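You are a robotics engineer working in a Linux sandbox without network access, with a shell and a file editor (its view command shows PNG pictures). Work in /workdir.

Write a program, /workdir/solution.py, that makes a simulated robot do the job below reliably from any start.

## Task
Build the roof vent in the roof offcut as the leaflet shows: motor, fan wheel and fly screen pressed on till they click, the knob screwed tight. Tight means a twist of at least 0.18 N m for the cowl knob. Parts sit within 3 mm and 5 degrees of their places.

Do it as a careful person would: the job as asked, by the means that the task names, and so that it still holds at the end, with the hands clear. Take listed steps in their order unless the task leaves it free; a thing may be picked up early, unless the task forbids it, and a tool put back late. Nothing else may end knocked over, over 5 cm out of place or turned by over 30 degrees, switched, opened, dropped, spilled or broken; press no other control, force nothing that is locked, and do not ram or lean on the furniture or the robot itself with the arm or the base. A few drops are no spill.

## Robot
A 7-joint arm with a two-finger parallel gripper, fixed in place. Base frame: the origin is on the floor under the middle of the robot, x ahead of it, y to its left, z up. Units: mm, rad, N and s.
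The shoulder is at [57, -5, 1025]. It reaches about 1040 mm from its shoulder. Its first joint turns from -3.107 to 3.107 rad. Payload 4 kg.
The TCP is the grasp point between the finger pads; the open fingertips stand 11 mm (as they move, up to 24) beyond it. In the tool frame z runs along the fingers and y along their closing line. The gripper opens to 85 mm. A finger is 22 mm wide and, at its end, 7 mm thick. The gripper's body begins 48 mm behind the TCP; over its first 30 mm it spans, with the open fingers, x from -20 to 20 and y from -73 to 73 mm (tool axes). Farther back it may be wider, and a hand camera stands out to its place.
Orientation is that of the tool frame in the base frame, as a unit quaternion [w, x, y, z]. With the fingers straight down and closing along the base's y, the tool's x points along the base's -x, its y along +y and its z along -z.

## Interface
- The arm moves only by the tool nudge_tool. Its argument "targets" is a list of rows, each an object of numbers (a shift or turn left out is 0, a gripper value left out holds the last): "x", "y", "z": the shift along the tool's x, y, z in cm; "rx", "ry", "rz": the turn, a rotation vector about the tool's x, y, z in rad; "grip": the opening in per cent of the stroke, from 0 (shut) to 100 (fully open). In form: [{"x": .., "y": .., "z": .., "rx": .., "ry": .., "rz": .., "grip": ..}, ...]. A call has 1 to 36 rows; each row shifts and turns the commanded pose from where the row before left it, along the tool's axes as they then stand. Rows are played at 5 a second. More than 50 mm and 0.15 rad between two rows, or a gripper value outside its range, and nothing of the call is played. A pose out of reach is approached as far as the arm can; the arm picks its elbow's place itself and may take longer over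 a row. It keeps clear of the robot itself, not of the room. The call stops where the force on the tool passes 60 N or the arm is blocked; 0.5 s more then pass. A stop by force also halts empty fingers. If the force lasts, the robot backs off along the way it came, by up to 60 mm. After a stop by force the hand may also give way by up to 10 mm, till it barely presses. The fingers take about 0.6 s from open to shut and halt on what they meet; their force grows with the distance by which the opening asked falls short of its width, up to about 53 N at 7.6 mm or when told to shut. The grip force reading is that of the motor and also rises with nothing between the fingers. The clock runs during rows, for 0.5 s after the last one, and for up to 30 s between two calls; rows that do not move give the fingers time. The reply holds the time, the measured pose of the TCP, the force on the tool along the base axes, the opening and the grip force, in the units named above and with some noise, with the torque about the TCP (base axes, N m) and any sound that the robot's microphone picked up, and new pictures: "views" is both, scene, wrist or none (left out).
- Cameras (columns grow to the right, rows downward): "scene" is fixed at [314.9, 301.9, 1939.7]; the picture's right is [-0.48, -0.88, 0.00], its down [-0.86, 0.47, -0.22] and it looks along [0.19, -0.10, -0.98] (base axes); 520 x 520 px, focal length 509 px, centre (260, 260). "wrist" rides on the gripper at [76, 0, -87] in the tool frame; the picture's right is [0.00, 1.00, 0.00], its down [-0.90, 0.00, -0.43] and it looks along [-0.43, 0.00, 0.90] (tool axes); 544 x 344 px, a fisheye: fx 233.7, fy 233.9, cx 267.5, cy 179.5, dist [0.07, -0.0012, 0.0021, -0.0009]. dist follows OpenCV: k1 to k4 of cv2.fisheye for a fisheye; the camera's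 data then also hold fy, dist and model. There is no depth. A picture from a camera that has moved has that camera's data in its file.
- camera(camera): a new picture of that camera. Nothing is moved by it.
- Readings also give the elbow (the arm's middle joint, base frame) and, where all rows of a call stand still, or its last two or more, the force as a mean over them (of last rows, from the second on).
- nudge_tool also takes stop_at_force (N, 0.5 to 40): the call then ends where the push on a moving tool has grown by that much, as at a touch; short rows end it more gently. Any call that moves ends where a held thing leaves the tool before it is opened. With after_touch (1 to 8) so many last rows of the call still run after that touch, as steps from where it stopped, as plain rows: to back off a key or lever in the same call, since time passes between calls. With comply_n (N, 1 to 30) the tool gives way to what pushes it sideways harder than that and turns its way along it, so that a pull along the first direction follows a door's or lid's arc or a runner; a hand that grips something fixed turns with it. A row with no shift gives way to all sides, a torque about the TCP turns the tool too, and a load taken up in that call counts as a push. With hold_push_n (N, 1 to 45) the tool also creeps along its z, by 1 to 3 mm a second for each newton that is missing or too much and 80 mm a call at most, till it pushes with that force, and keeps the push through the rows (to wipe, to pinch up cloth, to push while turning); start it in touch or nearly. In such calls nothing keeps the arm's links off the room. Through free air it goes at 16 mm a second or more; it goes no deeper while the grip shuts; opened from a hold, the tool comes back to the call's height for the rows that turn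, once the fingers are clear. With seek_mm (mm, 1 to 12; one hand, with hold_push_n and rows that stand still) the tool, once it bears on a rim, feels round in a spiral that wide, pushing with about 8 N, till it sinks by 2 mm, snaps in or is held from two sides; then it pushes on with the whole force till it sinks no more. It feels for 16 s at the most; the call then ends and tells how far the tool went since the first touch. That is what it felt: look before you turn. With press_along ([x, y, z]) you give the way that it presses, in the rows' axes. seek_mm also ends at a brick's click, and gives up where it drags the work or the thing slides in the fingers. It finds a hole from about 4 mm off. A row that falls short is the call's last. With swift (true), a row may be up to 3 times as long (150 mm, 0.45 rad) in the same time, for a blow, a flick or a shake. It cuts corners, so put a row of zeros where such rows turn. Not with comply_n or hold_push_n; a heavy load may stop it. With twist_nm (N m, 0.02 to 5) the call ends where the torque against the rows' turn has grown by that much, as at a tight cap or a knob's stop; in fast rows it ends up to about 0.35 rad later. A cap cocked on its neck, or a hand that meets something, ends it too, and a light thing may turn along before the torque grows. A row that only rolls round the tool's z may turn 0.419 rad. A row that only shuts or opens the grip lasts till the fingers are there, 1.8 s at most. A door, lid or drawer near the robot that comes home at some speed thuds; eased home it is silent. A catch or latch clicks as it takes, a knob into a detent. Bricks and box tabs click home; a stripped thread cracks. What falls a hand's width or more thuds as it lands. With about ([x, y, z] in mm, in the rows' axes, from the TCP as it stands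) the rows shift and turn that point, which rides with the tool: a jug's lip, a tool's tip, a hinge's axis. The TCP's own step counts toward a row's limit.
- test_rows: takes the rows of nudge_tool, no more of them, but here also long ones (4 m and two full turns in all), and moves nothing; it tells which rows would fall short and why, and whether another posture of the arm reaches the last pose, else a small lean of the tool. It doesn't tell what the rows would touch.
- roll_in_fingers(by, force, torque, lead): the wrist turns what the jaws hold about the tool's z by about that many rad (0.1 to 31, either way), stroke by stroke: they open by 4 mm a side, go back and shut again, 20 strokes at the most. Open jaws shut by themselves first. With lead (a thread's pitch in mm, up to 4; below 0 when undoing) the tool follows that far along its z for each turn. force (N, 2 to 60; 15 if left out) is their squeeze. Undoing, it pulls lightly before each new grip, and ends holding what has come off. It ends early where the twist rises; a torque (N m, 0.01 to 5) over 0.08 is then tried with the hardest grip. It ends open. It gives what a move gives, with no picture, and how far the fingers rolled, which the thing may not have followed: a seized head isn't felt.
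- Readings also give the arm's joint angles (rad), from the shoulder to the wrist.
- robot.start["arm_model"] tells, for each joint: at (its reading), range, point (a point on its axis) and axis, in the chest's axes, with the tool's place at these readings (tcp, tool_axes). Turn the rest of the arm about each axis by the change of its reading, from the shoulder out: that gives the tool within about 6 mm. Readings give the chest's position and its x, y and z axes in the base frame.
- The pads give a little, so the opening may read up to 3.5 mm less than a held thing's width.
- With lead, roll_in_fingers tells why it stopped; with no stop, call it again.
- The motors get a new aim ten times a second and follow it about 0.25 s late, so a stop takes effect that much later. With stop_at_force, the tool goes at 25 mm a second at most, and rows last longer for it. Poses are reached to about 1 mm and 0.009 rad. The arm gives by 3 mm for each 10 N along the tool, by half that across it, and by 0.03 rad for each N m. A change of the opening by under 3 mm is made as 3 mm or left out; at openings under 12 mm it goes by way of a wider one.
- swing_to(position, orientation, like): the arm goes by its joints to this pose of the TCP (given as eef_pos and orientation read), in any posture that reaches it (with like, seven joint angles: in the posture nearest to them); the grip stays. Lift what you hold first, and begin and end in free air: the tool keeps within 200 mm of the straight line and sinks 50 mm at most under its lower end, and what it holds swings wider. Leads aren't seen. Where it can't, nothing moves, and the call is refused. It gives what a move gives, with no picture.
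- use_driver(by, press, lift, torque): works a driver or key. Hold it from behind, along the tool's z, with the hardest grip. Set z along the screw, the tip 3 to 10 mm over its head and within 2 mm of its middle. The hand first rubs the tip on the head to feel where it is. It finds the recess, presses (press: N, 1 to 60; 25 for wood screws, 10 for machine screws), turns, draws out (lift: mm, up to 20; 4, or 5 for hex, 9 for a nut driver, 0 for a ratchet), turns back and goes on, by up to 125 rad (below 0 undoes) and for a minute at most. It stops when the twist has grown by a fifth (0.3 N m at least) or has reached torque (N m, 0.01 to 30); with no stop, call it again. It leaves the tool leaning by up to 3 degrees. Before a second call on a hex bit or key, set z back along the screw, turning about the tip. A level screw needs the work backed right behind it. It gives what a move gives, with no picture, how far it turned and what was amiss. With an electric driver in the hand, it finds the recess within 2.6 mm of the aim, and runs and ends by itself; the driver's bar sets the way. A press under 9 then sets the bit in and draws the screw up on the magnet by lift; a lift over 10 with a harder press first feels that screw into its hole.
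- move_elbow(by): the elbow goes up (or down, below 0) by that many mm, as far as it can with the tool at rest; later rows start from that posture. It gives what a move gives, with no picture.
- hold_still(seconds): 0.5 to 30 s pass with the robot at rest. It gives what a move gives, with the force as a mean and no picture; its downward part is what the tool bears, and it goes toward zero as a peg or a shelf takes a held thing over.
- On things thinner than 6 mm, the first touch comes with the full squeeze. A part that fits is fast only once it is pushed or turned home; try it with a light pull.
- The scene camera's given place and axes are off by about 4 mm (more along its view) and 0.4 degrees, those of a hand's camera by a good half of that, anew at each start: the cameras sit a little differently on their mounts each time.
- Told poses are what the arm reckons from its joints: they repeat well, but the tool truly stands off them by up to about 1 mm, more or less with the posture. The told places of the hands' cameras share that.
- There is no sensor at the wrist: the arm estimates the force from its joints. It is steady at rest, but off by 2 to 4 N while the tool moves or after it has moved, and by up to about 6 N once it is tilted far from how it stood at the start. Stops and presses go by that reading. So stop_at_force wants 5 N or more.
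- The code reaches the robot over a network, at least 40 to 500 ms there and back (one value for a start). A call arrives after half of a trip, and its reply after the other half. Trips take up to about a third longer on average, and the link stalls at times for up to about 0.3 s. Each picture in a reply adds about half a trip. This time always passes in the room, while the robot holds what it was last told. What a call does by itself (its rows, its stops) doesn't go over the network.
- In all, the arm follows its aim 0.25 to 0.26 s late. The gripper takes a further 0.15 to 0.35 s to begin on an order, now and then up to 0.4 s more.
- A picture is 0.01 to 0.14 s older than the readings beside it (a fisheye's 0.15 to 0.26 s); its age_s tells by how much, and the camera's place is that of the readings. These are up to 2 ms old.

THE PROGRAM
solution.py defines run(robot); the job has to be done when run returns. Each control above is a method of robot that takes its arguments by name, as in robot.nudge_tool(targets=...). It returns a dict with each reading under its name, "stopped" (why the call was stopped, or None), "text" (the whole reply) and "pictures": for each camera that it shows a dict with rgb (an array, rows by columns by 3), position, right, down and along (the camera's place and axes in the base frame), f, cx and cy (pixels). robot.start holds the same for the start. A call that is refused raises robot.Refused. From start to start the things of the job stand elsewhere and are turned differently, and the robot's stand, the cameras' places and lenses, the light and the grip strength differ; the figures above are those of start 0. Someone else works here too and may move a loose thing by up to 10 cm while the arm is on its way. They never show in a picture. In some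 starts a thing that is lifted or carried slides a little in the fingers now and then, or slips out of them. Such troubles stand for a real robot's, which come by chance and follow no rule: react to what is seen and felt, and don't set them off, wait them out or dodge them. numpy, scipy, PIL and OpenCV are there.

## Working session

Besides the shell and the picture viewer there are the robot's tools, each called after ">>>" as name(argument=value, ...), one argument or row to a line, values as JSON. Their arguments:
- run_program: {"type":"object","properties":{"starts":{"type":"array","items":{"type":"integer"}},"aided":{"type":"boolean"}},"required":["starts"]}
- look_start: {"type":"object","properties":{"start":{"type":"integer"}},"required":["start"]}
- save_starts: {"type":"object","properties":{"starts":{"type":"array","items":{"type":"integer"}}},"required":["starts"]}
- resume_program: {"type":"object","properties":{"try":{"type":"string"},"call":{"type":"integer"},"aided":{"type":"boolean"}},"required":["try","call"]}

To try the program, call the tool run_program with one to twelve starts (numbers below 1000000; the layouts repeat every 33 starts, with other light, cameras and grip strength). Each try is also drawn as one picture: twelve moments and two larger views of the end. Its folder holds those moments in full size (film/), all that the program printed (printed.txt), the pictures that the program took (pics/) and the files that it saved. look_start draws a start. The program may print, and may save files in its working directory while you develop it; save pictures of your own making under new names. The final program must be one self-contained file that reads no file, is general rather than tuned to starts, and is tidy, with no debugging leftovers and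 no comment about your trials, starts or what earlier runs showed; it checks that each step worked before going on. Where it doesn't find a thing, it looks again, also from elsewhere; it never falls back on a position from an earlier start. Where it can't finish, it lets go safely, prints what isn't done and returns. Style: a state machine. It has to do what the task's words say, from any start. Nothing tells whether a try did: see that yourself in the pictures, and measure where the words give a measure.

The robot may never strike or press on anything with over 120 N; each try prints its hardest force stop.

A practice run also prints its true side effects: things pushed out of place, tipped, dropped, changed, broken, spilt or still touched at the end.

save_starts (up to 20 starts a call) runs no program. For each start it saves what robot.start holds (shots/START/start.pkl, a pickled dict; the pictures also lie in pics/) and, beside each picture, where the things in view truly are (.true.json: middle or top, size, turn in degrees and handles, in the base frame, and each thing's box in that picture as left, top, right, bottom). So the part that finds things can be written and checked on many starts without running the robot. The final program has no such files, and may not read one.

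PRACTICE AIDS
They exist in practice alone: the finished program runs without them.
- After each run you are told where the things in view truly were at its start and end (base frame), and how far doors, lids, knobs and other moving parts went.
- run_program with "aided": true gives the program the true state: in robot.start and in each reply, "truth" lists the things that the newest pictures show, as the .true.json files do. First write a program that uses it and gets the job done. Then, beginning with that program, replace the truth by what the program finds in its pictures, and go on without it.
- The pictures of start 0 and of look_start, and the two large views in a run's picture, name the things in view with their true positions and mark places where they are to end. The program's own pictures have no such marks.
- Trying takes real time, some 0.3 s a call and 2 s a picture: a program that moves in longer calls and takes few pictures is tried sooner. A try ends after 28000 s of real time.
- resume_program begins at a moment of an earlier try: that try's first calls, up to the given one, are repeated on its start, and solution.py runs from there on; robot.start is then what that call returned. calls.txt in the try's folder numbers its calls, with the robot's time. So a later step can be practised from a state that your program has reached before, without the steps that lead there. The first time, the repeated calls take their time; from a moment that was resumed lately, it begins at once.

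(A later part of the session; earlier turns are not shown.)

>>> run_program(
  starts=[124,125,126,127,128,129,130,131,132,133,134,135],
  aided=true,
)

```text
start 124: the program ran to its end; ended at 806 s after 413 calls; force stops 0; side effects: none; picture: runs/025_start124/film.png
truly, at the start (base frame, mm): square seal middle [377.0, 589.0, 854.0], turned 179.0 degrees; vent body middle [546.0, 466.0, 876.0], turned -99.0 degrees; vent cowl middle [678.0, -81.0, 870.0], turned -74.0 degrees; fan motor middle [323.0, 158.0, 864.0], turned -6.0 degrees; fan wheel middle [317.0, 245.0, 861.0], turned 166.0 degrees; fly screen middle [388.0, 12.0, 886.0], turned 56.0 degrees; cowl knob middle [514.0, 30.0, 859.0], turned 60.0 degrees
truly, at the end (base frame, mm): vent body middle [515.0, 250.0, 908.0], turned 179.0 degrees; vent cowl middle [516.0, 250.0, 967.0], turned -47.0 degrees; cowl knob middle [515.0, 250.0, 997.0], turned 33.0 degrees; roof offcut middle [515.0, 250.0, 870.0], turned -90.0 degrees; vent leaflet middle [749.0, 250.0, 983.0], turned -90.0 degrees
The vent is built.
END t 806.2 calls 413 pictures 94

start 125: the program ran to its end; ended at 1608 s after 568 calls; force stops 0; side effects: none; picture: runs/025_start125/film.png
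truly, at the start (base frame, mm): square seal middle [133.0, 618.0, 854.0], turned 127.0 degrees; vent body middle [292.0, 734.0, 876.0], turned 153.0 degrees; vent cowl middle [715.0, 139.0, 870.0], turned 149.0 degrees; fan motor middle [402.0, 152.0, 864.0], turned 130.0 degrees; fan wheel middle [246.0, 297.0, 861.0], turned 46.0 degrees; fly screen middle [523.0, 224.0, 886.0], turned -68.0 degrees; cowl knob middle [345.0, 216.0, 859.0], turned 127.0 degrees; roof offcut middle [400.0, 400.0, 870.0], turned -45.0 degrees; vent leaflet middle [575.0, 548.0, 983.0], turned -46.0 degrees
truly, at the end (base frame, mm): vent body middle [399.0, 400.0, 908.0], turned 135.0 degrees; vent cowl middle [399.0, 400.0, 967.0], turned -168.0 degrees; cowl knob middle [269.0, 165.0, 859.0], turned 78.0 degrees
Not done (it was not found on the bench): cowl knob.
END t 1608.4 calls 568 pictures 186

start 126: the program ran to its end; ended at 605 s after 191 calls; force stops 0; side effects: none; picture: runs/025_start126/film.png
truly, at the start (base frame, mm): square seal middle [517.0, 456.0, 854.0], turned 24.0 degrees; vent body middle [738.0, 511.0, 876.0], turned 121.0 degrees; vent cowl middle [742.0, -219.0, 870.0], turned 70.0 degrees; fan motor middle [426.0, -10.0, 864.0], turned -175.0 degrees; fan wheel middle [484.0, 256.0, 861.0], turned 125.0 degrees; fly screen middle [528.0, -40.0, 886.0], turned -90.0 degrees; cowl knob middle [469.0, -185.0, 859.0], turned 11.0 degrees
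truly, at the end (base frame, mm): square seal middle [666.0, 145.0, 894.0], turned -1.0 degrees; vent body middle [672.0, 305.0, 897.0], turned 90.0 degrees; vent cowl middle [742.0, -219.0, 870.0], turned 70.0 degrees; fan motor middle [426.0, -10.0, 864.0], turned -175.0 degrees; fan wheel middle [484.0, 256.0, 861.0], turned 125.0 degrees; fly screen middle [528.0, -40.0, 886.0], turned -90.0 degrees; cowl knob middle [469.0, -185.0, 859.0], turned 11.0 degrees; roof offcut middle [665.0, 150.0, 870.0], turned -90.0 degrees; vent leaflet middle [888.0, 146.0, 983.0], turned -88.0 degrees
Not done (it does not lie where it was looked for): vent body, fan motor, fan wheel, fly screen, vent cowl, cowl knob.
END t 605.1 calls 191 pictures 84

start 127: the program ran to its end; ended at 1569 s after 719 calls; force stops 0; side effects: none; picture: runs/025_start127/film.png
truly, at the start (base frame, mm): square seal middle [479.0, 424.0, 854.0], turned -94.0 degrees; vent body middle [709.0, 490.0, 876.0], turned 61.0 degrees; vent cowl middle [668.0, -254.0, 870.0], turned -59.0 degrees; fan motor middle [452.0, 274.0, 864.0], turned 137.0 degrees; fan wheel middle [424.0, 159.0, 861.0], turned 31.0 degrees; fly screen middle [443.0, -60.0, 886.0], turned -95.0 degrees; cowl knob middle [441.0, -186.0, 859.0], turned -32.0 degrees
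truly, at the end (base frame, mm): vent body middle [615.0, 150.0, 908.0], turned 89.0 degrees; vent cowl middle [615.0, 151.0, 967.0], turned -15.0 degrees; cowl knob middle [615.0, 150.0, 997.0], turned 68.0 degrees; roof offcut middle [615.0, 150.0, 870.0], turned -90.0 degrees; vent leaflet middle [842.0, 148.0, 983.0], turned -90.0 degrees
The vent is built.
END t 1568.6 calls 719 pictures 178

start 128: the program ran to its end; ended at 953 s after 488 calls; force stops 0; side effects: none; picture: runs/025_start128/film.png
truly, at the start (base frame, mm): square seal middle [475.0, 427.0, 854.0], turned -69.0 degrees; vent body middle [665.0, 403.0, 876.0], turned 92.0 degrees; vent cowl middle [671.0, -268.0, 870.0], turned -66.0 degrees; fan motor middle [527.0, 286.0, 864.0], turned 126.0 degrees; fan wheel middle [434.0, 156.0, 861.0], turned 3.0 degrees; fly screen middle [459.0, -161.0, 886.0], turned 22.0 degrees; cowl knob middle [659.0, -63.0, 859.0], turned 30.0 degrees; roof offcut middle [615.0, 100.0, 870.0], turned -90.0 degrees
truly, at the end (base frame, mm): vent body middle [615.0, 100.0, 908.0], turned 89.0 degrees; vent cowl middle [616.0, 101.0, 967.0], turned -18.0 degrees; cowl knob middle [615.0, 100.0, 997.0], turned 39.0 degrees; roof offcut middle [615.0, 100.0, 870.0], turned -90.0 degrees; vent leaflet middle [849.0, 100.0, 983.0], turned -90.0 degrees
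The vent is built.
END t 952.9 calls 488 pictures 119

start 129: the program ran to its end; ended at 1607 s after 564 calls; force stops 0; side effects: none; picture: runs/025_start129/film.png
truly, at the start (base frame, mm): square seal middle [508.0, 438.0, 854.0], turned 178.0 degrees; vent body middle [705.0, 487.0, 876.0], turned -16.0 degrees; vent cowl middle [647.0, -126.0, 870.0], turned -92.0 degrees; fan motor middle [436.0, 6.0, 864.0], turned -8.0 degrees; fan wheel middle [442.0, 111.0, 861.0], turned -105.0 degrees; fly screen middle [478.0, -124.0, 886.0], turned 0.0 degrees; cowl knob middle [454.0, -234.0, 859.0], turned 108.0 degrees; roof offcut middle [615.0, 150.0, 870.0], turned -90.0 degrees
truly, at the end (base frame, mm): vent body middle [616.0, 151.0, 908.0], turned -90.0 degrees; vent cowl middle [616.0, 151.0, 967.0], turned -69.0 degrees; fly screen middle [616.0, 151.0, 962.0], turned 20.0 degrees; cowl knob middle [600.0, 64.0, 905.0], turned 144.0 degrees; roof offcut middle [615.0, 150.0, 870.0], turned -90.0 degrees; vent leaflet middle [849.0, 150.0, 983.0], turned -90.0 degrees
Not done (it does not lie where it was looked for): cowl knob.
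END t 1607.4 calls 564 pictures 203

start 130: the program ran to its end; ended at 1307 s after 563 calls; force stops 0; side effects: none; picture: runs/025_start130/film.png
truly, at the start (base frame, mm): square seal middle [460.0, 593.0, 854.0], turned -167.0 degrees; vent body middle [651.0, 516.0, 876.0], turned -101.0 degrees; vent cowl middle [610.0, -139.0, 870.0], turned -11.0 degrees; fan motor middle [450.0, 238.0, 864.0], turned -2.0 degrees; fan wheel middle [429.0, 423.0, 861.0], turned 151.0 degrees; fly screen middle [415.0, -74.0, 886.0], turned 176.0 degrees; cowl knob middle [428.0, 185.0, 859.0], turned 170.0 degrees; roof offcut middle [615.0, 250.0, 870.0], turned -90.0 degrees
truly, at the end (base frame, mm): square seal middle [615.0, 249.0, 894.0], turned -179.0 degrees; vent body middle [569.0, 449.0, 886.0], turned 24.0 degrees; vent cowl middle [610.0, -139.0, 870.0], turned -11.0 degrees; fan motor middle [450.0, 238.0, 864.0], turned -2.0 degrees; fan wheel middle [429.0, 423.0, 861.0], turned 151.0 degrees; fly screen middle [415.0, -74.0, 886.0], turned 176.0 degrees; cowl knob middle [428.0, 185.0, 859.0], turned 170.0 degrees; roof offcut middle [615.0, 250.0, 870.0], turned -90.0 degrees; vent leaflet middle [849.0, 250.0, 983.0], turned -90.0 degrees
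Not done (it is not where it was): vent body, fan motor, fan wheel, fly screen, vent cowl, cowl knob.
END t 1307.0 calls 563 pictures 175

start 131: the program ran to its end; ended at 984 s after 427 calls; force stops 0; side effects: none; picture: runs/025_start131/film.png
truly, at the start (base frame, mm): square seal middle [448.0, 571.0, 854.0], turned -131.0 degrees; vent body middle [649.0, 536.0, 876.0], turned 174.0 degrees; vent cowl middle [572.0, -140.0, 870.0], turned 8.0 degrees; fan motor middle [449.0, 24.0, 864.0], turned -120.0 degrees; fan wheel middle [421.0, 336.0, 861.0], turned -58.0 degrees; fly screen middle [611.0, 38.0, 886.0], turned 9.0 degrees; cowl knob middle [420.0, 121.0, 859.0], turned 125.0 degrees; lining carpet piece middle [652.0, -382.0, 851.0], its own corners [[530.0, -257.0, 854.0], [525.0, -495.0, 851.0], [766.0, -502.0, 852.0], [771.0, -263.0, 851.0]], 100% lying open
truly, at the end (base frame, mm): vent body middle [615.0, 300.0, 908.0], turned 180.0 degrees; vent cowl middle [616.0, 300.0, 967.0], turned 43.0 degrees; cowl knob middle [615.0, 300.0, 997.0], turned 141.0 degrees; roof offcut middle [615.0, 300.0, 870.0], turned -90.0 degrees; vent leaflet middle [847.0, 341.0, 983.0], turned -89.0 degrees
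The vent is built.
END t 984.0 calls 427 pictures 97

start 132: the program ran to its end; ended at 1253 s after 512 calls; force stops 0; side effects: none; picture: runs/025_start132/film.png
truly, at the start (base frame, mm): square seal middle [538.0, 534.0, 854.0], turned -139.0 degrees; vent body middle [730.0, 446.0, 876.0], turned -4.0 degrees; vent cowl middle [700.0, -50.0, 870.0], turned -90.0 degrees; fan motor middle [500.0, 353.0, 864.0], turned -106.0 degrees; fan wheel middle [492.0, 48.0, 861.0], turned -179.0 degrees; fly screen middle [464.0, -100.0, 886.0], turned 158.0 degrees; cowl knob middle [670.0, -170.0, 859.0], turned 87.0 degrees; roof offcut middle [665.0, 200.0, 870.0], turned -90.0 degrees
truly, at the end (base frame, mm): vent body middle [664.0, 200.0, 908.0], turned 0.0 degrees; vent cowl middle [664.0, 201.0, 967.0], turned -68.0 degrees; cowl knob middle [664.0, 200.0, 997.0], turned 55.0 degrees; roof offcut middle [665.0, 200.0, 870.0], turned -90.0 degrees; vent leaflet middle [897.0, 130.0, 983.0], turned -90.0 degrees
The vent is built.
END t 1252.9 calls 512 pictures 114

start 133: the program ran to its end; ended at 141 s after 34 calls; force stops 0; side effects: none; picture: runs/025_start133/film.png
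truly, at the start (base frame, mm): square seal middle [358.0, 555.0, 854.0], turned 105.0 degrees; vent body middle [597.0, 614.0, 876.0], turned 121.0 degrees; vent cowl middle [680.0, -103.0, 870.0], turned 139.0 degrees; fan motor middle [369.0, 136.0, 864.0], turned 158.0 degrees; fan wheel middle [314.0, 296.0, 861.0], turned -46.0 degrees; fly screen middle [375.0, 31.0, 886.0], turned 178.0 degrees; cowl knob middle [510.0, -72.0, 859.0], turned 41.0 degrees; roof offcut middle [515.0, 250.0, 870.0], turned -90.0 degrees; vent leaflet middle [735.0, 266.0, 983.0], turned -89.0 degrees
truly, at the end (base frame, mm): square seal middle [358.0, 555.0, 854.0], turned 105.0 degrees; vent body middle [597.0, 614.0, 876.0], turned 121.0 degrees; vent cowl middle [680.0, -103.0, 870.0], turned 139.0 degrees; fan motor middle [369.0, 136.0, 864.0], turned 158.0 degrees; fan wheel middle [314.0, 296.0, 861.0], turned -46.0 degrees; fly screen middle [375.0, 31.0, 886.0], turned 178.0 degrees; cowl knob middle [510.0, -72.0, 859.0], turned 41.0 degrees
Not done (the arm fell short): square seal, vent body, fan motor, fan wheel, fly screen, vent cowl, cowl knob.
END t 141.1 calls 34 pictures 8

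start 134: the program ran to its end; ended at 1362 s after 558 calls; force stops 1, the hardest at 60 N; side effects: none; picture: runs/025_start134/film.png
truly, at the start (base frame, mm): square seal middle [529.0, 380.0, 854.0], turned 152.0 degrees; vent body middle [749.0, 499.0, 876.0], turned -122.0 degrees; vent cowl middle [642.0, -102.0, 870.0], turned 89.0 degrees; fan motor middle [481.0, 43.0, 864.0], turned 73.0 degrees; fan wheel middle [463.0, 148.0, 861.0], turned 8.0 degrees; fly screen middle [505.0, -276.0, 886.0], turned 178.0 degrees; cowl knob middle [502.0, -43.0, 859.0], turned 140.0 degrees; roof offcut middle [665.0, 150.0, 870.0], turned -90.0 degrees
truly, at the end (base frame, mm): vent body middle [666.0, 150.0, 908.0], turned -180.0 degrees; vent cowl middle [642.0, -102.0, 870.0], turned 89.0 degrees; fan motor middle [666.0, 150.0, 908.0], turned 149.0 degrees; fan wheel middle [468.0, 95.0, 861.0], turned -73.0 degrees; fly screen middle [505.0, -276.0, 886.0], turned 178.0 degrees; cowl knob middle [502.0, -43.0, 859.0], turned 140.0 degrees; roof offcut middle [665.0, 150.0, 870.0], turned -90.0 degrees; vent leaflet middle [896.0, 169.0, 983.0], turned -90.0 degrees
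Not done (the grip missed): fan wheel, fly screen, vent cowl, cowl knob.
END t 1361.4 calls 558 pictures 166

start 135: the program ran to its end; ended at 1115 s after 499 calls; force stops 0; side effects: none; picture: runs/025_start135/film.png
truly, at the start (base frame, mm): square seal middle [548.0, 403.0, 854.0], turned -162.0 degrees; vent body middle [853.0, 505.0, 876.0], turned 125.0 degrees; vent cowl middle [739.0, -147.0, 870.0], turned -82.0 degrees; fan motor middle [690.0, 339.0, 864.0], turned -34.0 degrees; fan wheel middle [498.0, 167.0, 861.0], turned 112.0 degrees; fly screen middle [551.0, -111.0, 886.0], turned -87.0 degrees; cowl knob middle [497.0, -209.0, 859.0], turned 129.0 degrees
truly, at the end (base frame, mm): square seal middle [715.0, 150.0, 894.0], turned -179.0 degrees; vent body middle [715.0, 150.0, 908.0], turned 91.0 degrees; vent cowl middle [739.0, -147.0, 870.0], turned -82.0 degrees; fan motor middle [715.0, 150.0, 908.0], turned -122.0 degrees; fan wheel middle [572.0, 77.0, 861.0], turned 140.0 degrees; fly screen middle [551.0, -111.0, 886.0], turned -87.0 degrees; cowl knob middle [497.0, -209.0, 859.0], turned 129.0 degrees; roof offcut middle [715.0, 150.0, 870.0], turned -90.0 degrees; vent leaflet middle [949.0, 150.0, 983.0], turned -90.0 degrees
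Not done (the grip missed): fan wheel, fly screen, vent cowl, cowl knob.
END t 1114.8 calls 499 pictures 146
```

```bash
cd /workdir; cut -c1-260 runs/025_start133/log.txt | grep -v 'cpu\|thing ' | head -40
```

```text
== unwind  t0 call 0
      [1] t1 nudge 1 g85  p[393.4, 237.1, 1169.7] F[0.0, 0.0, 0.0] gap 85.2 q[0.5, 0.2, -0.1, 1.2, 0.0, 1.7, 2.5]  ['mean force: [0.0, -0.01, -0.01]']
      [2] t3 nudge 4  p[393.4, 237.0, 1159.7] F[1.2, 1.0, -0.3] gap 85.2 q[0.5, 0.2, -0.1, 1.2, 0.0, 1.7, 2.5]  ['mean force: [1.07, 0.91, -0.44]']
      [3] t11 swing   p[507.9, 319.0, 1159.9] F[1.4, -0.9, -0.9] gap 85.2 q[0.6, 0.2, -0.0, 1.4, 0.0, 1.1, 0.0]  
== survey  t11 call 3
      [4] t16 nudge 21  p[197.0, 533.1, 1160.1] F[1.5, -0.8, -2.0] gap 85.2 q[1.0, 0.2, -0.4, 1.4, 0.1, 1.1, -0.1]  ['mean force: [1.31, -0.67, -1.97]']
      [5] picture v001 scene
      [6] picture v002 wrist
      [7] t36 nudge 23  p[538.8, 274.9, 1158.4] F[1.6, -0.4, -1.0] gap 85.2 q[0.5, 0.2, -0.0, 1.4, -0.0, 1.1, 0.0]  ['mean force: [1.64, -0.58, -0.76]']
      [8] picture v003 scene
      [9] picture v004 wrist
      [10] t56 nudge 23  p[588.1, -152.7, 1159.5] F[1.9, -0.8, 0.0] gap 85.2 q[0.0, 0.2, 0.4, 1.4, -0.1, 1.1, 0.1]  ['mean force: [2.08, -0.96, -0.15]']
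      [11] picture v005 scene
      [12] picture v006 wrist
      [13] t81 nudge 16  p[458.8, -379.0, 1160.3] F[0.9, -0.2, -0.9] gap 85.2 q[-0.3, 0.2, 0.6, 1.4, -0.2, 1.1, 0.2]  ['mean force: [0.7, -0.32, -0.73]']
      [14] picture v007 scene
      [15] picture v008 wrist
      [16] t113 nudge 36  p[268.8, 377.9, 1159.8] F[1.0, 0.1, -1.8] gap 85.2 q[0.6, -0.0, -0.6, 1.6, 0.2, 1.1, -0.5]  
      [17] t122 nudge 23  p[-12.6, 452.7, 1157.6] F[3.4, -1.2, -1.2] gap 85.2 q[2.6, -0.0, 0.8, 1.6, 0.2, 1.0, -0.3]  ["out of reach, approached as far as the arm can: row 16 (row 16: the arm would meet the robot's body; short by 25.0 mm and 0.052 rad)"]
setting up: the arm fell short
== recover  t122 call 17
      [18] t124 nudge 6  p[-12.2, 452.2, 1173.2] F[1.4, -0.4, -0.9] gap 85.2 q[3.0, -0.1, 1.2, 1.6, 0.2, 1.1, -0.4]  ["out of reach, approached as far as the arm can: row 2 (row 2: the arm would meet the robot's body; short by 12.0 mm and 0.0 rad)"]
setting up: the arm fell short
== recover  t124 call 18
      [19] t125 nudge 6  p[-12.3, 452.2, 1173.1] F[1.6, -0.4, -0.8] gap 85.2 q[3.0, -0.1, 1.2, 1.6, 0.2, 1.1, -0.4]  ["out of reach, approached as far as the arm can: row 1 (row 1: the arm would meet the robot's body; short by 13.0 mm and 0.0 rad)"]
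setting up: the arm fell short
== recover  t125 call 19
      [20] t126 nudge 6  p[-12.3, 452.2, 1173.1] F[1.5, -0.4, -0.8] gap 85.2 q[3.0, -0.1, 1.2, 1.6, 0.2, 1.1, -0.4]  ["out of reach, approached as far as the arm can: row 1 (row 1: the arm would meet the robot's body; short by 13.0 mm and 0.0 rad)"]
setting up: the arm fell short
== recover  t126 call 20
      [21] t127 nudge 6  p[-12.3, 452.2, 1173.1] F[1.5, -0.5, -0.9] gap 85.2 q[3.0, -0.1, 1.2, 1.6, 0.2, 1.1, -0.4]  ["out of reach, approached as far as the arm can: row 1 (row 1: the arm would meet the robot's body; short by 13.0 mm and 0.0 rad)"]
setting up: the arm fell short
== recover  t127 call 21
      [22] t128 nudge 6  p[-12.3, 452.2, 1173.1] F[1.4, -0.4, -0.9] gap 85.2 q[3.0, -0.1, 1.2, 1.6, 0.2, 1.1, -0.4]  ["out of reach, approached as far as the arm can: row 1 (row 1: the arm would meet the robot's body; short by 13.0 mm and 0.0 rad)"]
setting up: the arm fell short
== recover  t128 call 22
      [23] t129 nudge 6  p[-12.3, 452.2, 1173.1] F[1.4, -0.4, -0.9] gap 85.2 q[3.0, -0.1, 1.2, 1.6, 0.2, 1.1, -0.4]  ["out of reach, approached as far as the arm can: row 1 (row 1: the arm would meet the robot's body; short by 13.0 mm and 0.0 rad)"]
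setting up: the arm fell short
== recover  t129 call 23
      [24] t130 nudge 6  p[-12.3, 452.2, 1173.1] F[1.5, -0.4, -0.9] gap 85.2 q[3.0, -0.1, 1.2, 1.6, 0.2, 1.1, -0.4]  ["out of reach, approached as far as the arm can: row 1 (row 1: the arm would meet the robot's body; short by 13.0 mm and 0.0 rad)"]
```

```bash
cd /workdir; cat > dev/sum.sh <<'E'
#!/bin/bash
# sum.sh RUNPREFIX [width] [lines]
for d in /workdir/runs/$1*; do echo "#### $(basename $d)"; awk '/^== /{st=$2 " " $4 " c" $NF} /^[a-zA-Z]/{l=$0; sub(/^[a-z]+ [a-z]+: /,"",l); if (l !~ /slipped out|^END/) print st " > " l} /REFUSED|force on the tool passed|blocked/{print st " :: " substr($0,7,330)} /left the tool/ && !/gap 3[0-9]/{print st " :: REAL SLIP"}' $d/log.txt | sed 's/\.0\b//g; s/  */ /g' | cut -c1-${2:-200} | head -${3:-30}; done
E
dev/sum.sh 025_start12[4-9] 170 22;  dev/sum.sh 025_start13[0-2] 170 22; dev/sum.sh 025_start13[45] 170 16
```

```text
#### 025_start124
carry motor c125 > INJECT fan motor at row 3 of 10
locate motor c129 > FOUND v038 APPROACH c[467.3 400.2 863.9] yaw 90.1 tilt 90 | true [467, 400, 864] yaw 180 tilt 90 err [ 0.3 0.2 -0.1]
carry knob c330 > INJECT cowl knob at row 3 of 13
locate knob c334 > FOUND v087 APPROACH c[524.8 19.1 859.1] yaw 0 tilt 0 | true [524, 19, 859] yaw 35 tilt 0 err [0.8 0.1 0.1]
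finish knob c411 > The vent is built.
#### 025_start125
carry body c58 > INJECT vent body at row 15 of 18
locate body c62 > FOUND v021 APPROACH c[398.4 399.4 924.1] yaw 38.2 tilt 0.1 | true [399, 400, 924] yaw 128 tilt 0 err [-0.6 -0.6 0.1]
carry motor c168 > INJECT fan motor at row 3 of 13
locate motor c172 > FOUND v052 APPROACH c[409.1 147.3 864.1] yaw -83.7 tilt 90 | true [409, 148, 864] yaw 7 tilt 90 err [ 0.1 -0.7 0.1]
carry wheel c251 > INJECT fan wheel at row 9 of 11
locate wheel c255 > FOUND v072 APPROACH c[368.2 379.2 941.7] yaw 49.9 tilt 4.4 | true [369, 380, 941] yaw 50 tilt 4 err [-0.8 -0.8 0.7]
carry knob c380 > INJECT cowl knob at row 4 of 12
locate knob c384 > it does not lie where it was looked for
locate knob c384 > FOUND v102 SEARCH nothing | true ([269, 165, 859], 180)
search knob c391 > FOUND v108 LOCATE c[262. 169. 866.2] yaw 157.8 tilt 90 | true [269, 165, 859] yaw 78 tilt 180 err [-7. 4. 7.2]
locate knob c401 > FOUND v111 APPROACH c[268.8 164.6 859.3] yaw 0 tilt 0 | true [269, 165, 859] yaw 78 tilt 180 err [-0.2 -0.4 0.3]
approach knob c408 > no grasp has room and is in reach
locate knob c411 > FOUND v115 APPROACH c[268.9 164.6 859.3] yaw 0 tilt 0 | true [269, 165, 859] yaw 78 tilt 180 err [-0.1 -0.4 0.3]
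approach knob c418 > no grasp has room and is in reach
locate knob c421 > FOUND v119 APPROACH c[268.9 164.5 859.3] yaw 0 tilt 0 | true [269, 165, 859] yaw 78 tilt 180 err [-0.1 -0.5 0.3]
approach knob c428 > no grasp has room and is in reach
locate knob c431 > FOUND v123 APPROACH c[268.9 164.5 859.3] yaw 0 tilt 0 | true [269, 165, 859] yaw 78 tilt 180 err [-0.1 -0.5 0.3]
approach knob c438 > no grasp has room and is in reach
locate knob c441 > FOUND v127 APPROACH c[268.9 164.6 859.3] yaw 0 tilt 0 | true [269, 165, 859] yaw 78 tilt 180 err [-0.1 -0.4 0.3]
approach knob c448 > no grasp has room and is in reach
locate knob c451 > FOUND v131 APPROACH c[363.5 272.4 890.3] yaw 44.2 tilt 43.9 | true [269, 165, 859] yaw 78 tilt 180 err [ 94.5 107.4 31.3]
approach knob c458 > it is not where it was
#### 025_start126
carry body c59 > INJECT vent body at row 11 of 17
locate body c63 > it does not lie where it was looked for
locate body c63 > FOUND v021 SEARCH nothing | true ([672, 305, 897], 26)
search body c70 > it was not found on the bench
search body c70 > FOUND v027 LOCATE c[644.7 407.7 876. ] yaw 20.1 tilt 0 | true [672, 305, 897] yaw 90 tilt 26 err [-27.3 102.7 -21. ]
locate body c80 > it does not lie where it was looked for
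locate body c80 > FOUND v030 SEARCH nothing | true ([672, 305, 897], 26)
search body c87 > it was not found on the bench
search body c87 > FOUND v036 LOCATE c[644. 408.3 876. ] yaw 20.5 tilt 0 | true [672, 305, 897] yaw 90 tilt 26 err [-28. 103.3 -21. ]
locate body c97 > it does not lie where it was looked for
locate body c97 > FOUND v039 SEARCH nothing | true ([672, 305, 897], 26)
search body c104 > it was not found on the bench
search body c104 > FOUND v045 LOCATE c[660.6 409.7 876. ] yaw 4.6 tilt 0 | true [672, 305, 897] yaw 90 tilt 26 err [-11.4 104.7 -21. ]
locate body c114 > it does not lie where it was looked for
locate body c114 > FOUND v048 SEARCH nothing | true ([672, 305, 897], 26)
search body c121 > it was not found on the bench
search body c121 > FOUND v054 LOCATE c[660.5 409.8 876. ] yaw 4.6 tilt 0 | true [672, 305, 897] yaw 90 tilt 26 err [-11.5 104.8 -21. ]
locate body c131 > it does not lie where it was looked for
locate body c131 > FOUND v057 SEARCH nothing | true ([672, 305, 897], 26)
search body c138 > it was not found on the bench
search body c138 > FOUND v063 LOCATE c[644.3 408.2 876. ] yaw 19.2 tilt 0 | true [672, 305, 897] yaw 90 tilt 26 err [-27.7 103.2 -21. ]
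locate body c148 > it does not lie where it was looked for
#### 025_start127
carry seal c35 > INJECT square seal at row 7 of 15
locate seal c39 > FOUND v014 APPROACH c[552.4 277.4 883.1] yaw 40 tilt 18.4 | true [553, 277, 883] yaw -141 tilt 19 err [-0.6 0.4 0.1]
carry body c85 > INJECT vent body at row 13 of 16
locate body c89 > FOUND v029 APPROACH c[620.9 152.6 922. ] yaw 6 tilt 8.3 | true [621, 153, 922] yaw 96 tilt 8 err [-0.1 -0.4 0. ]
approach body c139 > it is not where it was
locate body c142 > FOUND v045 APPROACH c[595.2 354. 886.5] yaw 46.4 tilt 8.2 | true [596, 354, 886] yaw 137 tilt 8 err [-0.8 0. 0.5]
approach body c170 > it is not where it was
locate body c173 > FOUND v055 APPROACH c[590.3 353.9 886. ] yaw 24.5 tilt 11.4 | true [591, 354, 886] yaw 115 tilt 11 err [-0.7 -0.1 -0. ]
carry motor c239 :: REAL SLIP
locate motor c242 > FOUND v075 APPROACH c[454.4 290.8 864.1] yaw 63.1 tilt 90 | true [455, 290, 864] yaw 152 tilt 90 err [-0.6 0.8 0.1]
grasp motor c276 :: REAL SLIP
locate motor c285 > FOUND v086 APPROACH c[452.4 269.4 871.1] yaw 0 tilt 0 | true [453, 269, 871] yaw 127 tilt 0 err [-0.6 0.4 0.1]
carry screen c388 > INJECT fly screen at row 2 of 14
locate screen c392 > FOUND v109 APPROACH c[481.7 -27. 886.1] yaw 0 tilt 0 | true [482, -27, 886] yaw -91 tilt 0 err [-0.3 0. 0.1]
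carry knob c479 > INJECT cowl knob at row 3 of 19
locate knob c483 > FOUND v131 APPROACH c[512.3 -90.3 859.3] yaw 0 tilt 0 | true [513, -90, 859] yaw -83 tilt 180 err [-0.7 -0.3 0.3]
finish knob c717 > The vent is built.
#### 025_start128
reach seal c25 > it has been moved
approach seal c27 > it is not where it was
locate seal c30 > FOUND v013 APPROACH c[453.7 483. 853.4] yaw 20.4 tilt 0 | true [454, 483, 854] yaw -70 tilt 0 err [-0.3 0. -0.6]
carry seal c50 > INJECT square seal at row 9 of 19
locate seal c54 > FOUND v020 APPROACH c[529. 295.5 853.4] yaw 13.5 tilt 0 | true [529, 295, 854] yaw -77 tilt 0 err [-0. 0.5 -0.6]
grasp seal c69 :: REAL SLIP
locate seal c75 > FOUND v026 APPROACH c[529.3 298.6 853.4] yaw 14 tilt 0 | true [530, 298, 854] yaw -76 tilt 0 err [-0.7 0.6 -0.6]
carry body c119 > INJECT vent body at row 2 of 15
locate body c123 > FOUND v040 NEXT_PART c[653.2 326.5 875.5] yaw 6.7 tilt 0 | true [653, 326, 876] yaw 96 tilt 0 err [ 0.2 0.5 -0.5]
carry wheel c228 > INJECT fan wheel at row 4 of 11
locate wheel c232 > FOUND v068 APPROACH c[488.2 133.8 880.7] yaw 43.7 tilt 35.9 | true [489, 134, 881] yaw -20 tilt 37 err [-0.8 -0.2 -0.3]
carry screen c295 > INJECT fly screen at row 1 of 15
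locate screen c299 > FOUND v084 APPROACH c[ 472.3 -128.6 885.7] yaw 0 tilt 0 | true [472, -129, 886] yaw 21 tilt 0 err [ 0.3 0.4 -0.3]
grasp screen c314 :: REAL SLIP
locate screen c321 > FOUND v090 APPROACH c[ 471.1 -128.6 885.7] yaw 0 tilt 0 | true [471, -129, 886] yaw 19 tilt 0 err [ 0.1 0.4 -0.3]
carry knob c400 > INJECT cowl knob at row 1 of 13
locate knob c404 > FOUND v112 APPROACH c[660.2 -62.1 858.9] yaw 0 tilt 0 | true [660, -63, 859] yaw 30 tilt 0 err [ 0.2 0.9 -0.1]
finish knob c486 > The vent is built.
#### 025_start129
align motor c108 > INJECT fan motor at row 2 of 5
locate motor c115 > FOUND v036 APPROACH c[657.3 321.2 871.1] yaw 0 tilt 0 | true [656, 321, 871] yaw 136 tilt 0 err [1.3 0.2 0.1]
carry motor c135 :: REAL SLIP
locate motor c138 > FOUND v043 APPROACH c[566.8 343.2 864.1] yaw 100.9 tilt 90 | true [566, 343, 864] yaw 11 tilt 90 err [0.8 0.2 0.1]
carry knob c319 > INJECT cowl knob at row 14 of 20
locate knob c323 > it does not lie where it was looked for
locate knob c323 > FOUND v086 SEARCH nothing | true ([600, 64, 905], 152)
search knob c330 > FOUND v092 LOCATE c[346.1 907.6 866.2] yaw 179.1 tilt 90 | true [600, 64, 905] yaw 144 tilt 152 err [-253.9 843.6 -38.8]
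locate knob c340 > it does not lie where it was looked for
locate knob c340 > FOUND v095 SEARCH nothing | true ([600, 64, 905], 152)
search knob c347 > FOUND v101 LOCATE c[468.9 596.8 866.2] yaw 14.4 tilt 90 | true [600, 64, 905] yaw 144 tilt 152 err [-131.1 532.8 -38.8]
locate knob c358 > it does not lie where it was looked for
locate knob c358 > FOUND v104 SEARCH nothing | true ([600, 64, 905], 152)
search knob c365 > FOUND v110 LOCATE c[472.8 595. 866.2] yaw -160 tilt 90 | true [600, 64, 905] yaw 144 tilt 152 err [-127.2 531. -38.8]
locate knob c375 > it does not lie where it was looked for
locate knob c375 > FOUND v113 SEARCH nothing | true ([600, 64, 905], 152)
search knob c382 > FOUND v119 LOCATE c[-18.2 975.6 866.2] yaw 84.7 tilt 90 | true [600, 64, 905] yaw 144 tilt 152 err [-618.2 911.6 -38.8]
locate knob c392 > it does not lie where it was looked for
locate knob c392 > FOUND v122 SEARCH nothing | true ([600, 64, 905], 152)
search knob c400 > FOUND v128 LOCATE c[347.6 873.8 866.2] yaw 178.4 tilt 90 | true [600, 64, 905] yaw 144 tilt 152 err [-252.4 809.8 -38.8]
locate knob c411 > it does not lie where it was looked for
locate knob c411 > FOUND v131 SEARCH nothing | true ([600, 64, 905], 152)
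#### 025_start130
carry seal c34 > INJECT square seal at row 11 of 17
locate seal c38 > FOUND v014 APPROACH c[563.6 364.8 882.1] yaw 7.5 tilt 19.7 | true [564, 365, 884] yaw -172 tilt 20 err [-0.4 -0.2 -1.9]
carry body c83 > INJECT vent body at row 10 of 13
locate body c87 > FOUND v028 APPROACH c[618.4 254.2 921.1] yaw 8.2 tilt 8.5 | true [619, 254, 922] yaw -82 tilt 9 err [-0.6 0.2 -0.9]
approach body c116 > it is not where it was
locate body c119 > FOUND v038 APPROACH c[577.4 444.4 885.5] yaw 66.6 tilt 9.2 | true [578, 444, 887] yaw -114 tilt 9 err [-0.6 0.4 -1.5]
approach body c148 > it is not where it was
locate body c151 > FOUND v048 APPROACH c[570.5 449. 885.1] yaw 24.3 tilt 8.8 | true [571, 449, 886] yaw -156 tilt 9 err [-0.5 -0. -0.9]
approach body c179 > it is not where it was
locate body c182 > FOUND v058 APPROACH c[572.2 446.9 885.2] yaw 68.4 tilt 9.1 | true [573, 446, 886] yaw 159 tilt 9 err [-0.8 0.9 -0.8]
approach body c211 > it is not where it was
locate body c214 > FOUND v068 APPROACH c[568.4 448.3 885.2] yaw 24.1 tilt 8.9 | true [569, 448, 886] yaw 114 tilt 9 err [-0.6 0.3 -0.8]
approach body c241 > it is not where it was
locate body c244 > FOUND v078 APPROACH c[571.7 446.9 885.1] yaw 69 tilt 9 | true [572, 447, 886] yaw 69 tilt 9 err [-0.3 -0.1 -0.9]
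approach body c272 > it is not where it was
locate body c275 > FOUND v088 APPROACH c[569.2 449.1 885.2] yaw 24.2 tilt 8.9 | true [570, 449, 886] yaw 24 tilt 9 err [-0.8 0.1 -0.8]
approach body c304 > it is not where it was
locate body c307 > FOUND v098 APPROACH c[572.3 447.1 885.1] yaw 68.6 tilt 9.1 | true [573, 447, 886] yaw -21 tilt 9 err [-0.7 0.1 -0.9]
approach body c336 > it is not where it was
locate body c339 > FOUND v108 APPROACH c[569.8 446.4 885.4] yaw 23.7 tilt 9 | true [570, 446, 887] yaw -66 tilt 9 err [-0.2 0.4 -1.6]
approach body c368 > it is not where it was
locate body c371 > FOUND v118 APPROACH c[571.6 447.8 885.1] yaw 68.7 tilt 9 | true [572, 448, 886] yaw -112 tilt 9 err [-0.4 -0.2 -0.9]
#### 025_start131
carry motor c87 > INJECT fan motor at row 7 of 18
locate motor c91 > FOUND v029 APPROACH c[455.8 6.7 864.2] yaw -100.2 tilt 90 | true [456, 7, 864] yaw -10 tilt 90 err [-0.2 -0.3 0.2]
approach wheel c157 > it is not where it was
locate wheel c160 > FOUND v046 APPROACH c[440.7 265.3 861.2] yaw 2.3 tilt 0 | true [440, 265, 861] yaw -58 tilt 0 err [0.7 0.3 0.2]
carry wheel c179 > INJECT fan wheel at row 6 of 11
locate wheel c183 > FOUND v053 APPROACH c[482. 275.9 881.3] yaw 31.8 tilt 34.3 | true [481, 275, 880] yaw -91 tilt 35 err [1. 0.9 1.3]
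carry cowl c290 :: REAL SLIP
locate cowl c293 > FOUND v076 APPROACH c[587.7 -36.8 870.7] yaw 0 tilt 0 | true [588, -37, 870] yaw 17 tilt 0 err [-0.3 0.2 0.7]
carry knob c337 > INJECT cowl knob at row 2 of 15
locate knob c341 > FOUND v090 APPROACH c[445.3 134.8 859.4] yaw 0 tilt 0 | true [445, 135, 859] yaw 128 tilt 0 err [ 0.3 -0.2 0.4]
finish knob c425 > The vent is built.
#### 025_start132
carry motor c104 > INJECT fan motor at row 8 of 12
locate motor c108 > it does not lie where it was looked for
locate motor c108 > FOUND v033 SEARCH nothing | true ([641, 506, 864], 90)
search motor c115 > FOUND v035 LOCATE c[648. 508.7 864.3] yaw -68.6 tilt 90 | true [641, 506, 864] yaw 19 tilt 90 err [7. 2.7 0.3]
locate motor c119 > FOUND v038 APPROACH c[641.2 505.7 864.3] yaw -70.5 tilt 90 | true [641, 506, 864] yaw 19 tilt 90 err [ 0.2 -0.3 0.3]
carry wheel c206 > INJECT fan wheel at row 3 of 12
locate wheel c210 > FOUND v058 APPROACH c[531.8 65.7 861.3] yaw 0.9 tilt 0 | true [532, 66, 861] yaw -179 tilt 0 err [-0.2 -0.3 0.3]
carry knob c338 > INJECT cowl knob at row 16 of 18
locate knob c342 > it does not lie where it was looked for
locate knob c342 > FOUND v088 SEARCH nothing | true ([718, -175, 859], 180)
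search knob c349 > FOUND v090 LOCATE c[ 716.6 -167.8 866.4] yaw 103.6 tilt 90 | true [718, -175, 859] yaw -53 tilt 180 err [-1.4 7.2 7.4]
locate knob c353 > FOUND v093 APPROACH c[ 718. -175. 859.5] yaw 0 tilt 0 | true [718, -175, 859] yaw -53 tilt 180 err [-0. -0. 0.5]
approach knob c379 > it is not where it was
locate knob c382 > FOUND v102 APPROACH c[ 667.9 -170.4 866.4] yaw -111 tilt 90 | true [667, -172, 866] yaw 158 tilt 90 err [0.9 1.6 0.4]
finish knob c510 > The vent is built.
#### 025_start134
carry body c60 > INJECT vent body at row 16 of 18
locate body c64 > FOUND v021 APPROACH c[666.6 152.8 923.3] yaw 0.7 tilt 9.1 | true [666, 153, 924] yaw -180 tilt 9 err [ 0.6 -0.2 -0.7]
approach body c92 > it is not where it was
locate body c95 > FOUND v031 APPROACH c[591. 357.7 886. ] yaw 47.1 tilt 8.1 | true [591, 358, 886] yaw -133 tilt 8 err [-0. -0.3 0. ]
approach motor c151 > it is not where it was
locate motor c154 > FOUND v048 APPROACH c[481.7 42.6 863.8] yaw 73.3 tilt 90 | true [481, 43, 864] yaw 73 tilt 90 err [ 0.7 -0.4 -0.2]
grasp motor c169 > the grip missed
locate motor c174 > FOUND v054 APPROACH c[474. 33.2 863.8] yaw 70.9 tilt 90 | true [474, 33, 864] yaw 160 tilt 90 err [ 0. 0.2 -0.2]
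reach motor c184 > it has been moved
locate motor c191 > FOUND v060 APPROACH c[470.4 24.6 863.8] yaw 70.9 tilt 90 | true [470, 24, 864] yaw 160 tilt 90 err [ 0.4 0.6 -0.2]
carry wheel c267 > INJECT fan wheel at row 5 of 11
locate wheel c271 > it does not lie where it was looked for
locate wheel c271 > FOUND v080 SEARCH nothing | true ([460, 102, 861], 180)
search wheel c278 > FOUND v082 LOCATE c[452.2 105.1 860.8] yaw 49.6 tilt 0 | true [460, 102, 861] yaw -70 tilt 180 err [-7.8 3.1 -0.2]
locate wheel c282 > FOUND v085 APPROACH c[460.8 102.2 870.5] yaw 49.6 tilt 0.6 | true [460, 102, 861] yaw -70 tilt 180 err [0.8 0.2 9.5]
grasp wheel c297 > the grip missed
#### 025_start135
set_down body c64 > it did not go onto its seat
carry motor c134 > INJECT fan motor at row 6 of 12
locate motor c138 > FOUND v040 APPROACH c[617.8 229.2 903.5] yaw -161.8 tilt 90 | true [619, 230, 904] yaw 106 tilt 91 err [-1.2 -0.8 -0.5]
carry wheel c212 > INJECT fan wheel at row 7 of 12
locate wheel c216 > it does not lie where it was looked for
locate wheel c216 > FOUND v060 SEARCH nothing | true ([560, 106, 861], 180)
search wheel c223 > FOUND v062 LOCATE c[557.1 104.2 860.5] yaw 31.2 tilt 0 | true [560, 106, 861] yaw 151 tilt 180 err [-2.9 -1.8 -0.5]
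locate wheel c227 > FOUND v065 APPROACH c[558.4 105.3 869.7] yaw 31.1 tilt 0.7 | true [560, 106, 861] yaw 151 tilt 180 err [-1.6 -0.7 8.7]
grasp wheel c242 > the grip missed
locate wheel c247 > FOUND v071 APPROACH c[558.9 105. 869.6] yaw 30.7 tilt 0.7 | true [560, 106, 861] yaw 151 tilt 180 err [-1.1 -1. 8.6]
grasp wheel c262 > the grip missed
locate wheel c267 > FOUND v077 APPROACH c[564.6 93.2 869.6] yaw 28.4 tilt 0.6 | true [566, 94, 861] yaw 148 tilt 180 err [-1.4 -0.8 8.6]
grasp wheel c282 > the grip missed
locate wheel c286 > FOUND v083 APPROACH c[565. 92.4 869.6] yaw 28.3 tilt 0.5 | true [566, 93, 861] yaw 148 tilt 180 err [-1. -0.6 8.6]
grasp wheel c301 > the grip missed
locate wheel c305 > FOUND v089 APPROACH c[565.3 91.9 870. ] yaw 28 tilt 0.4 | true [567, 92, 861] yaw 148 tilt 180 err [-1.7 -0.1 9. ]
```

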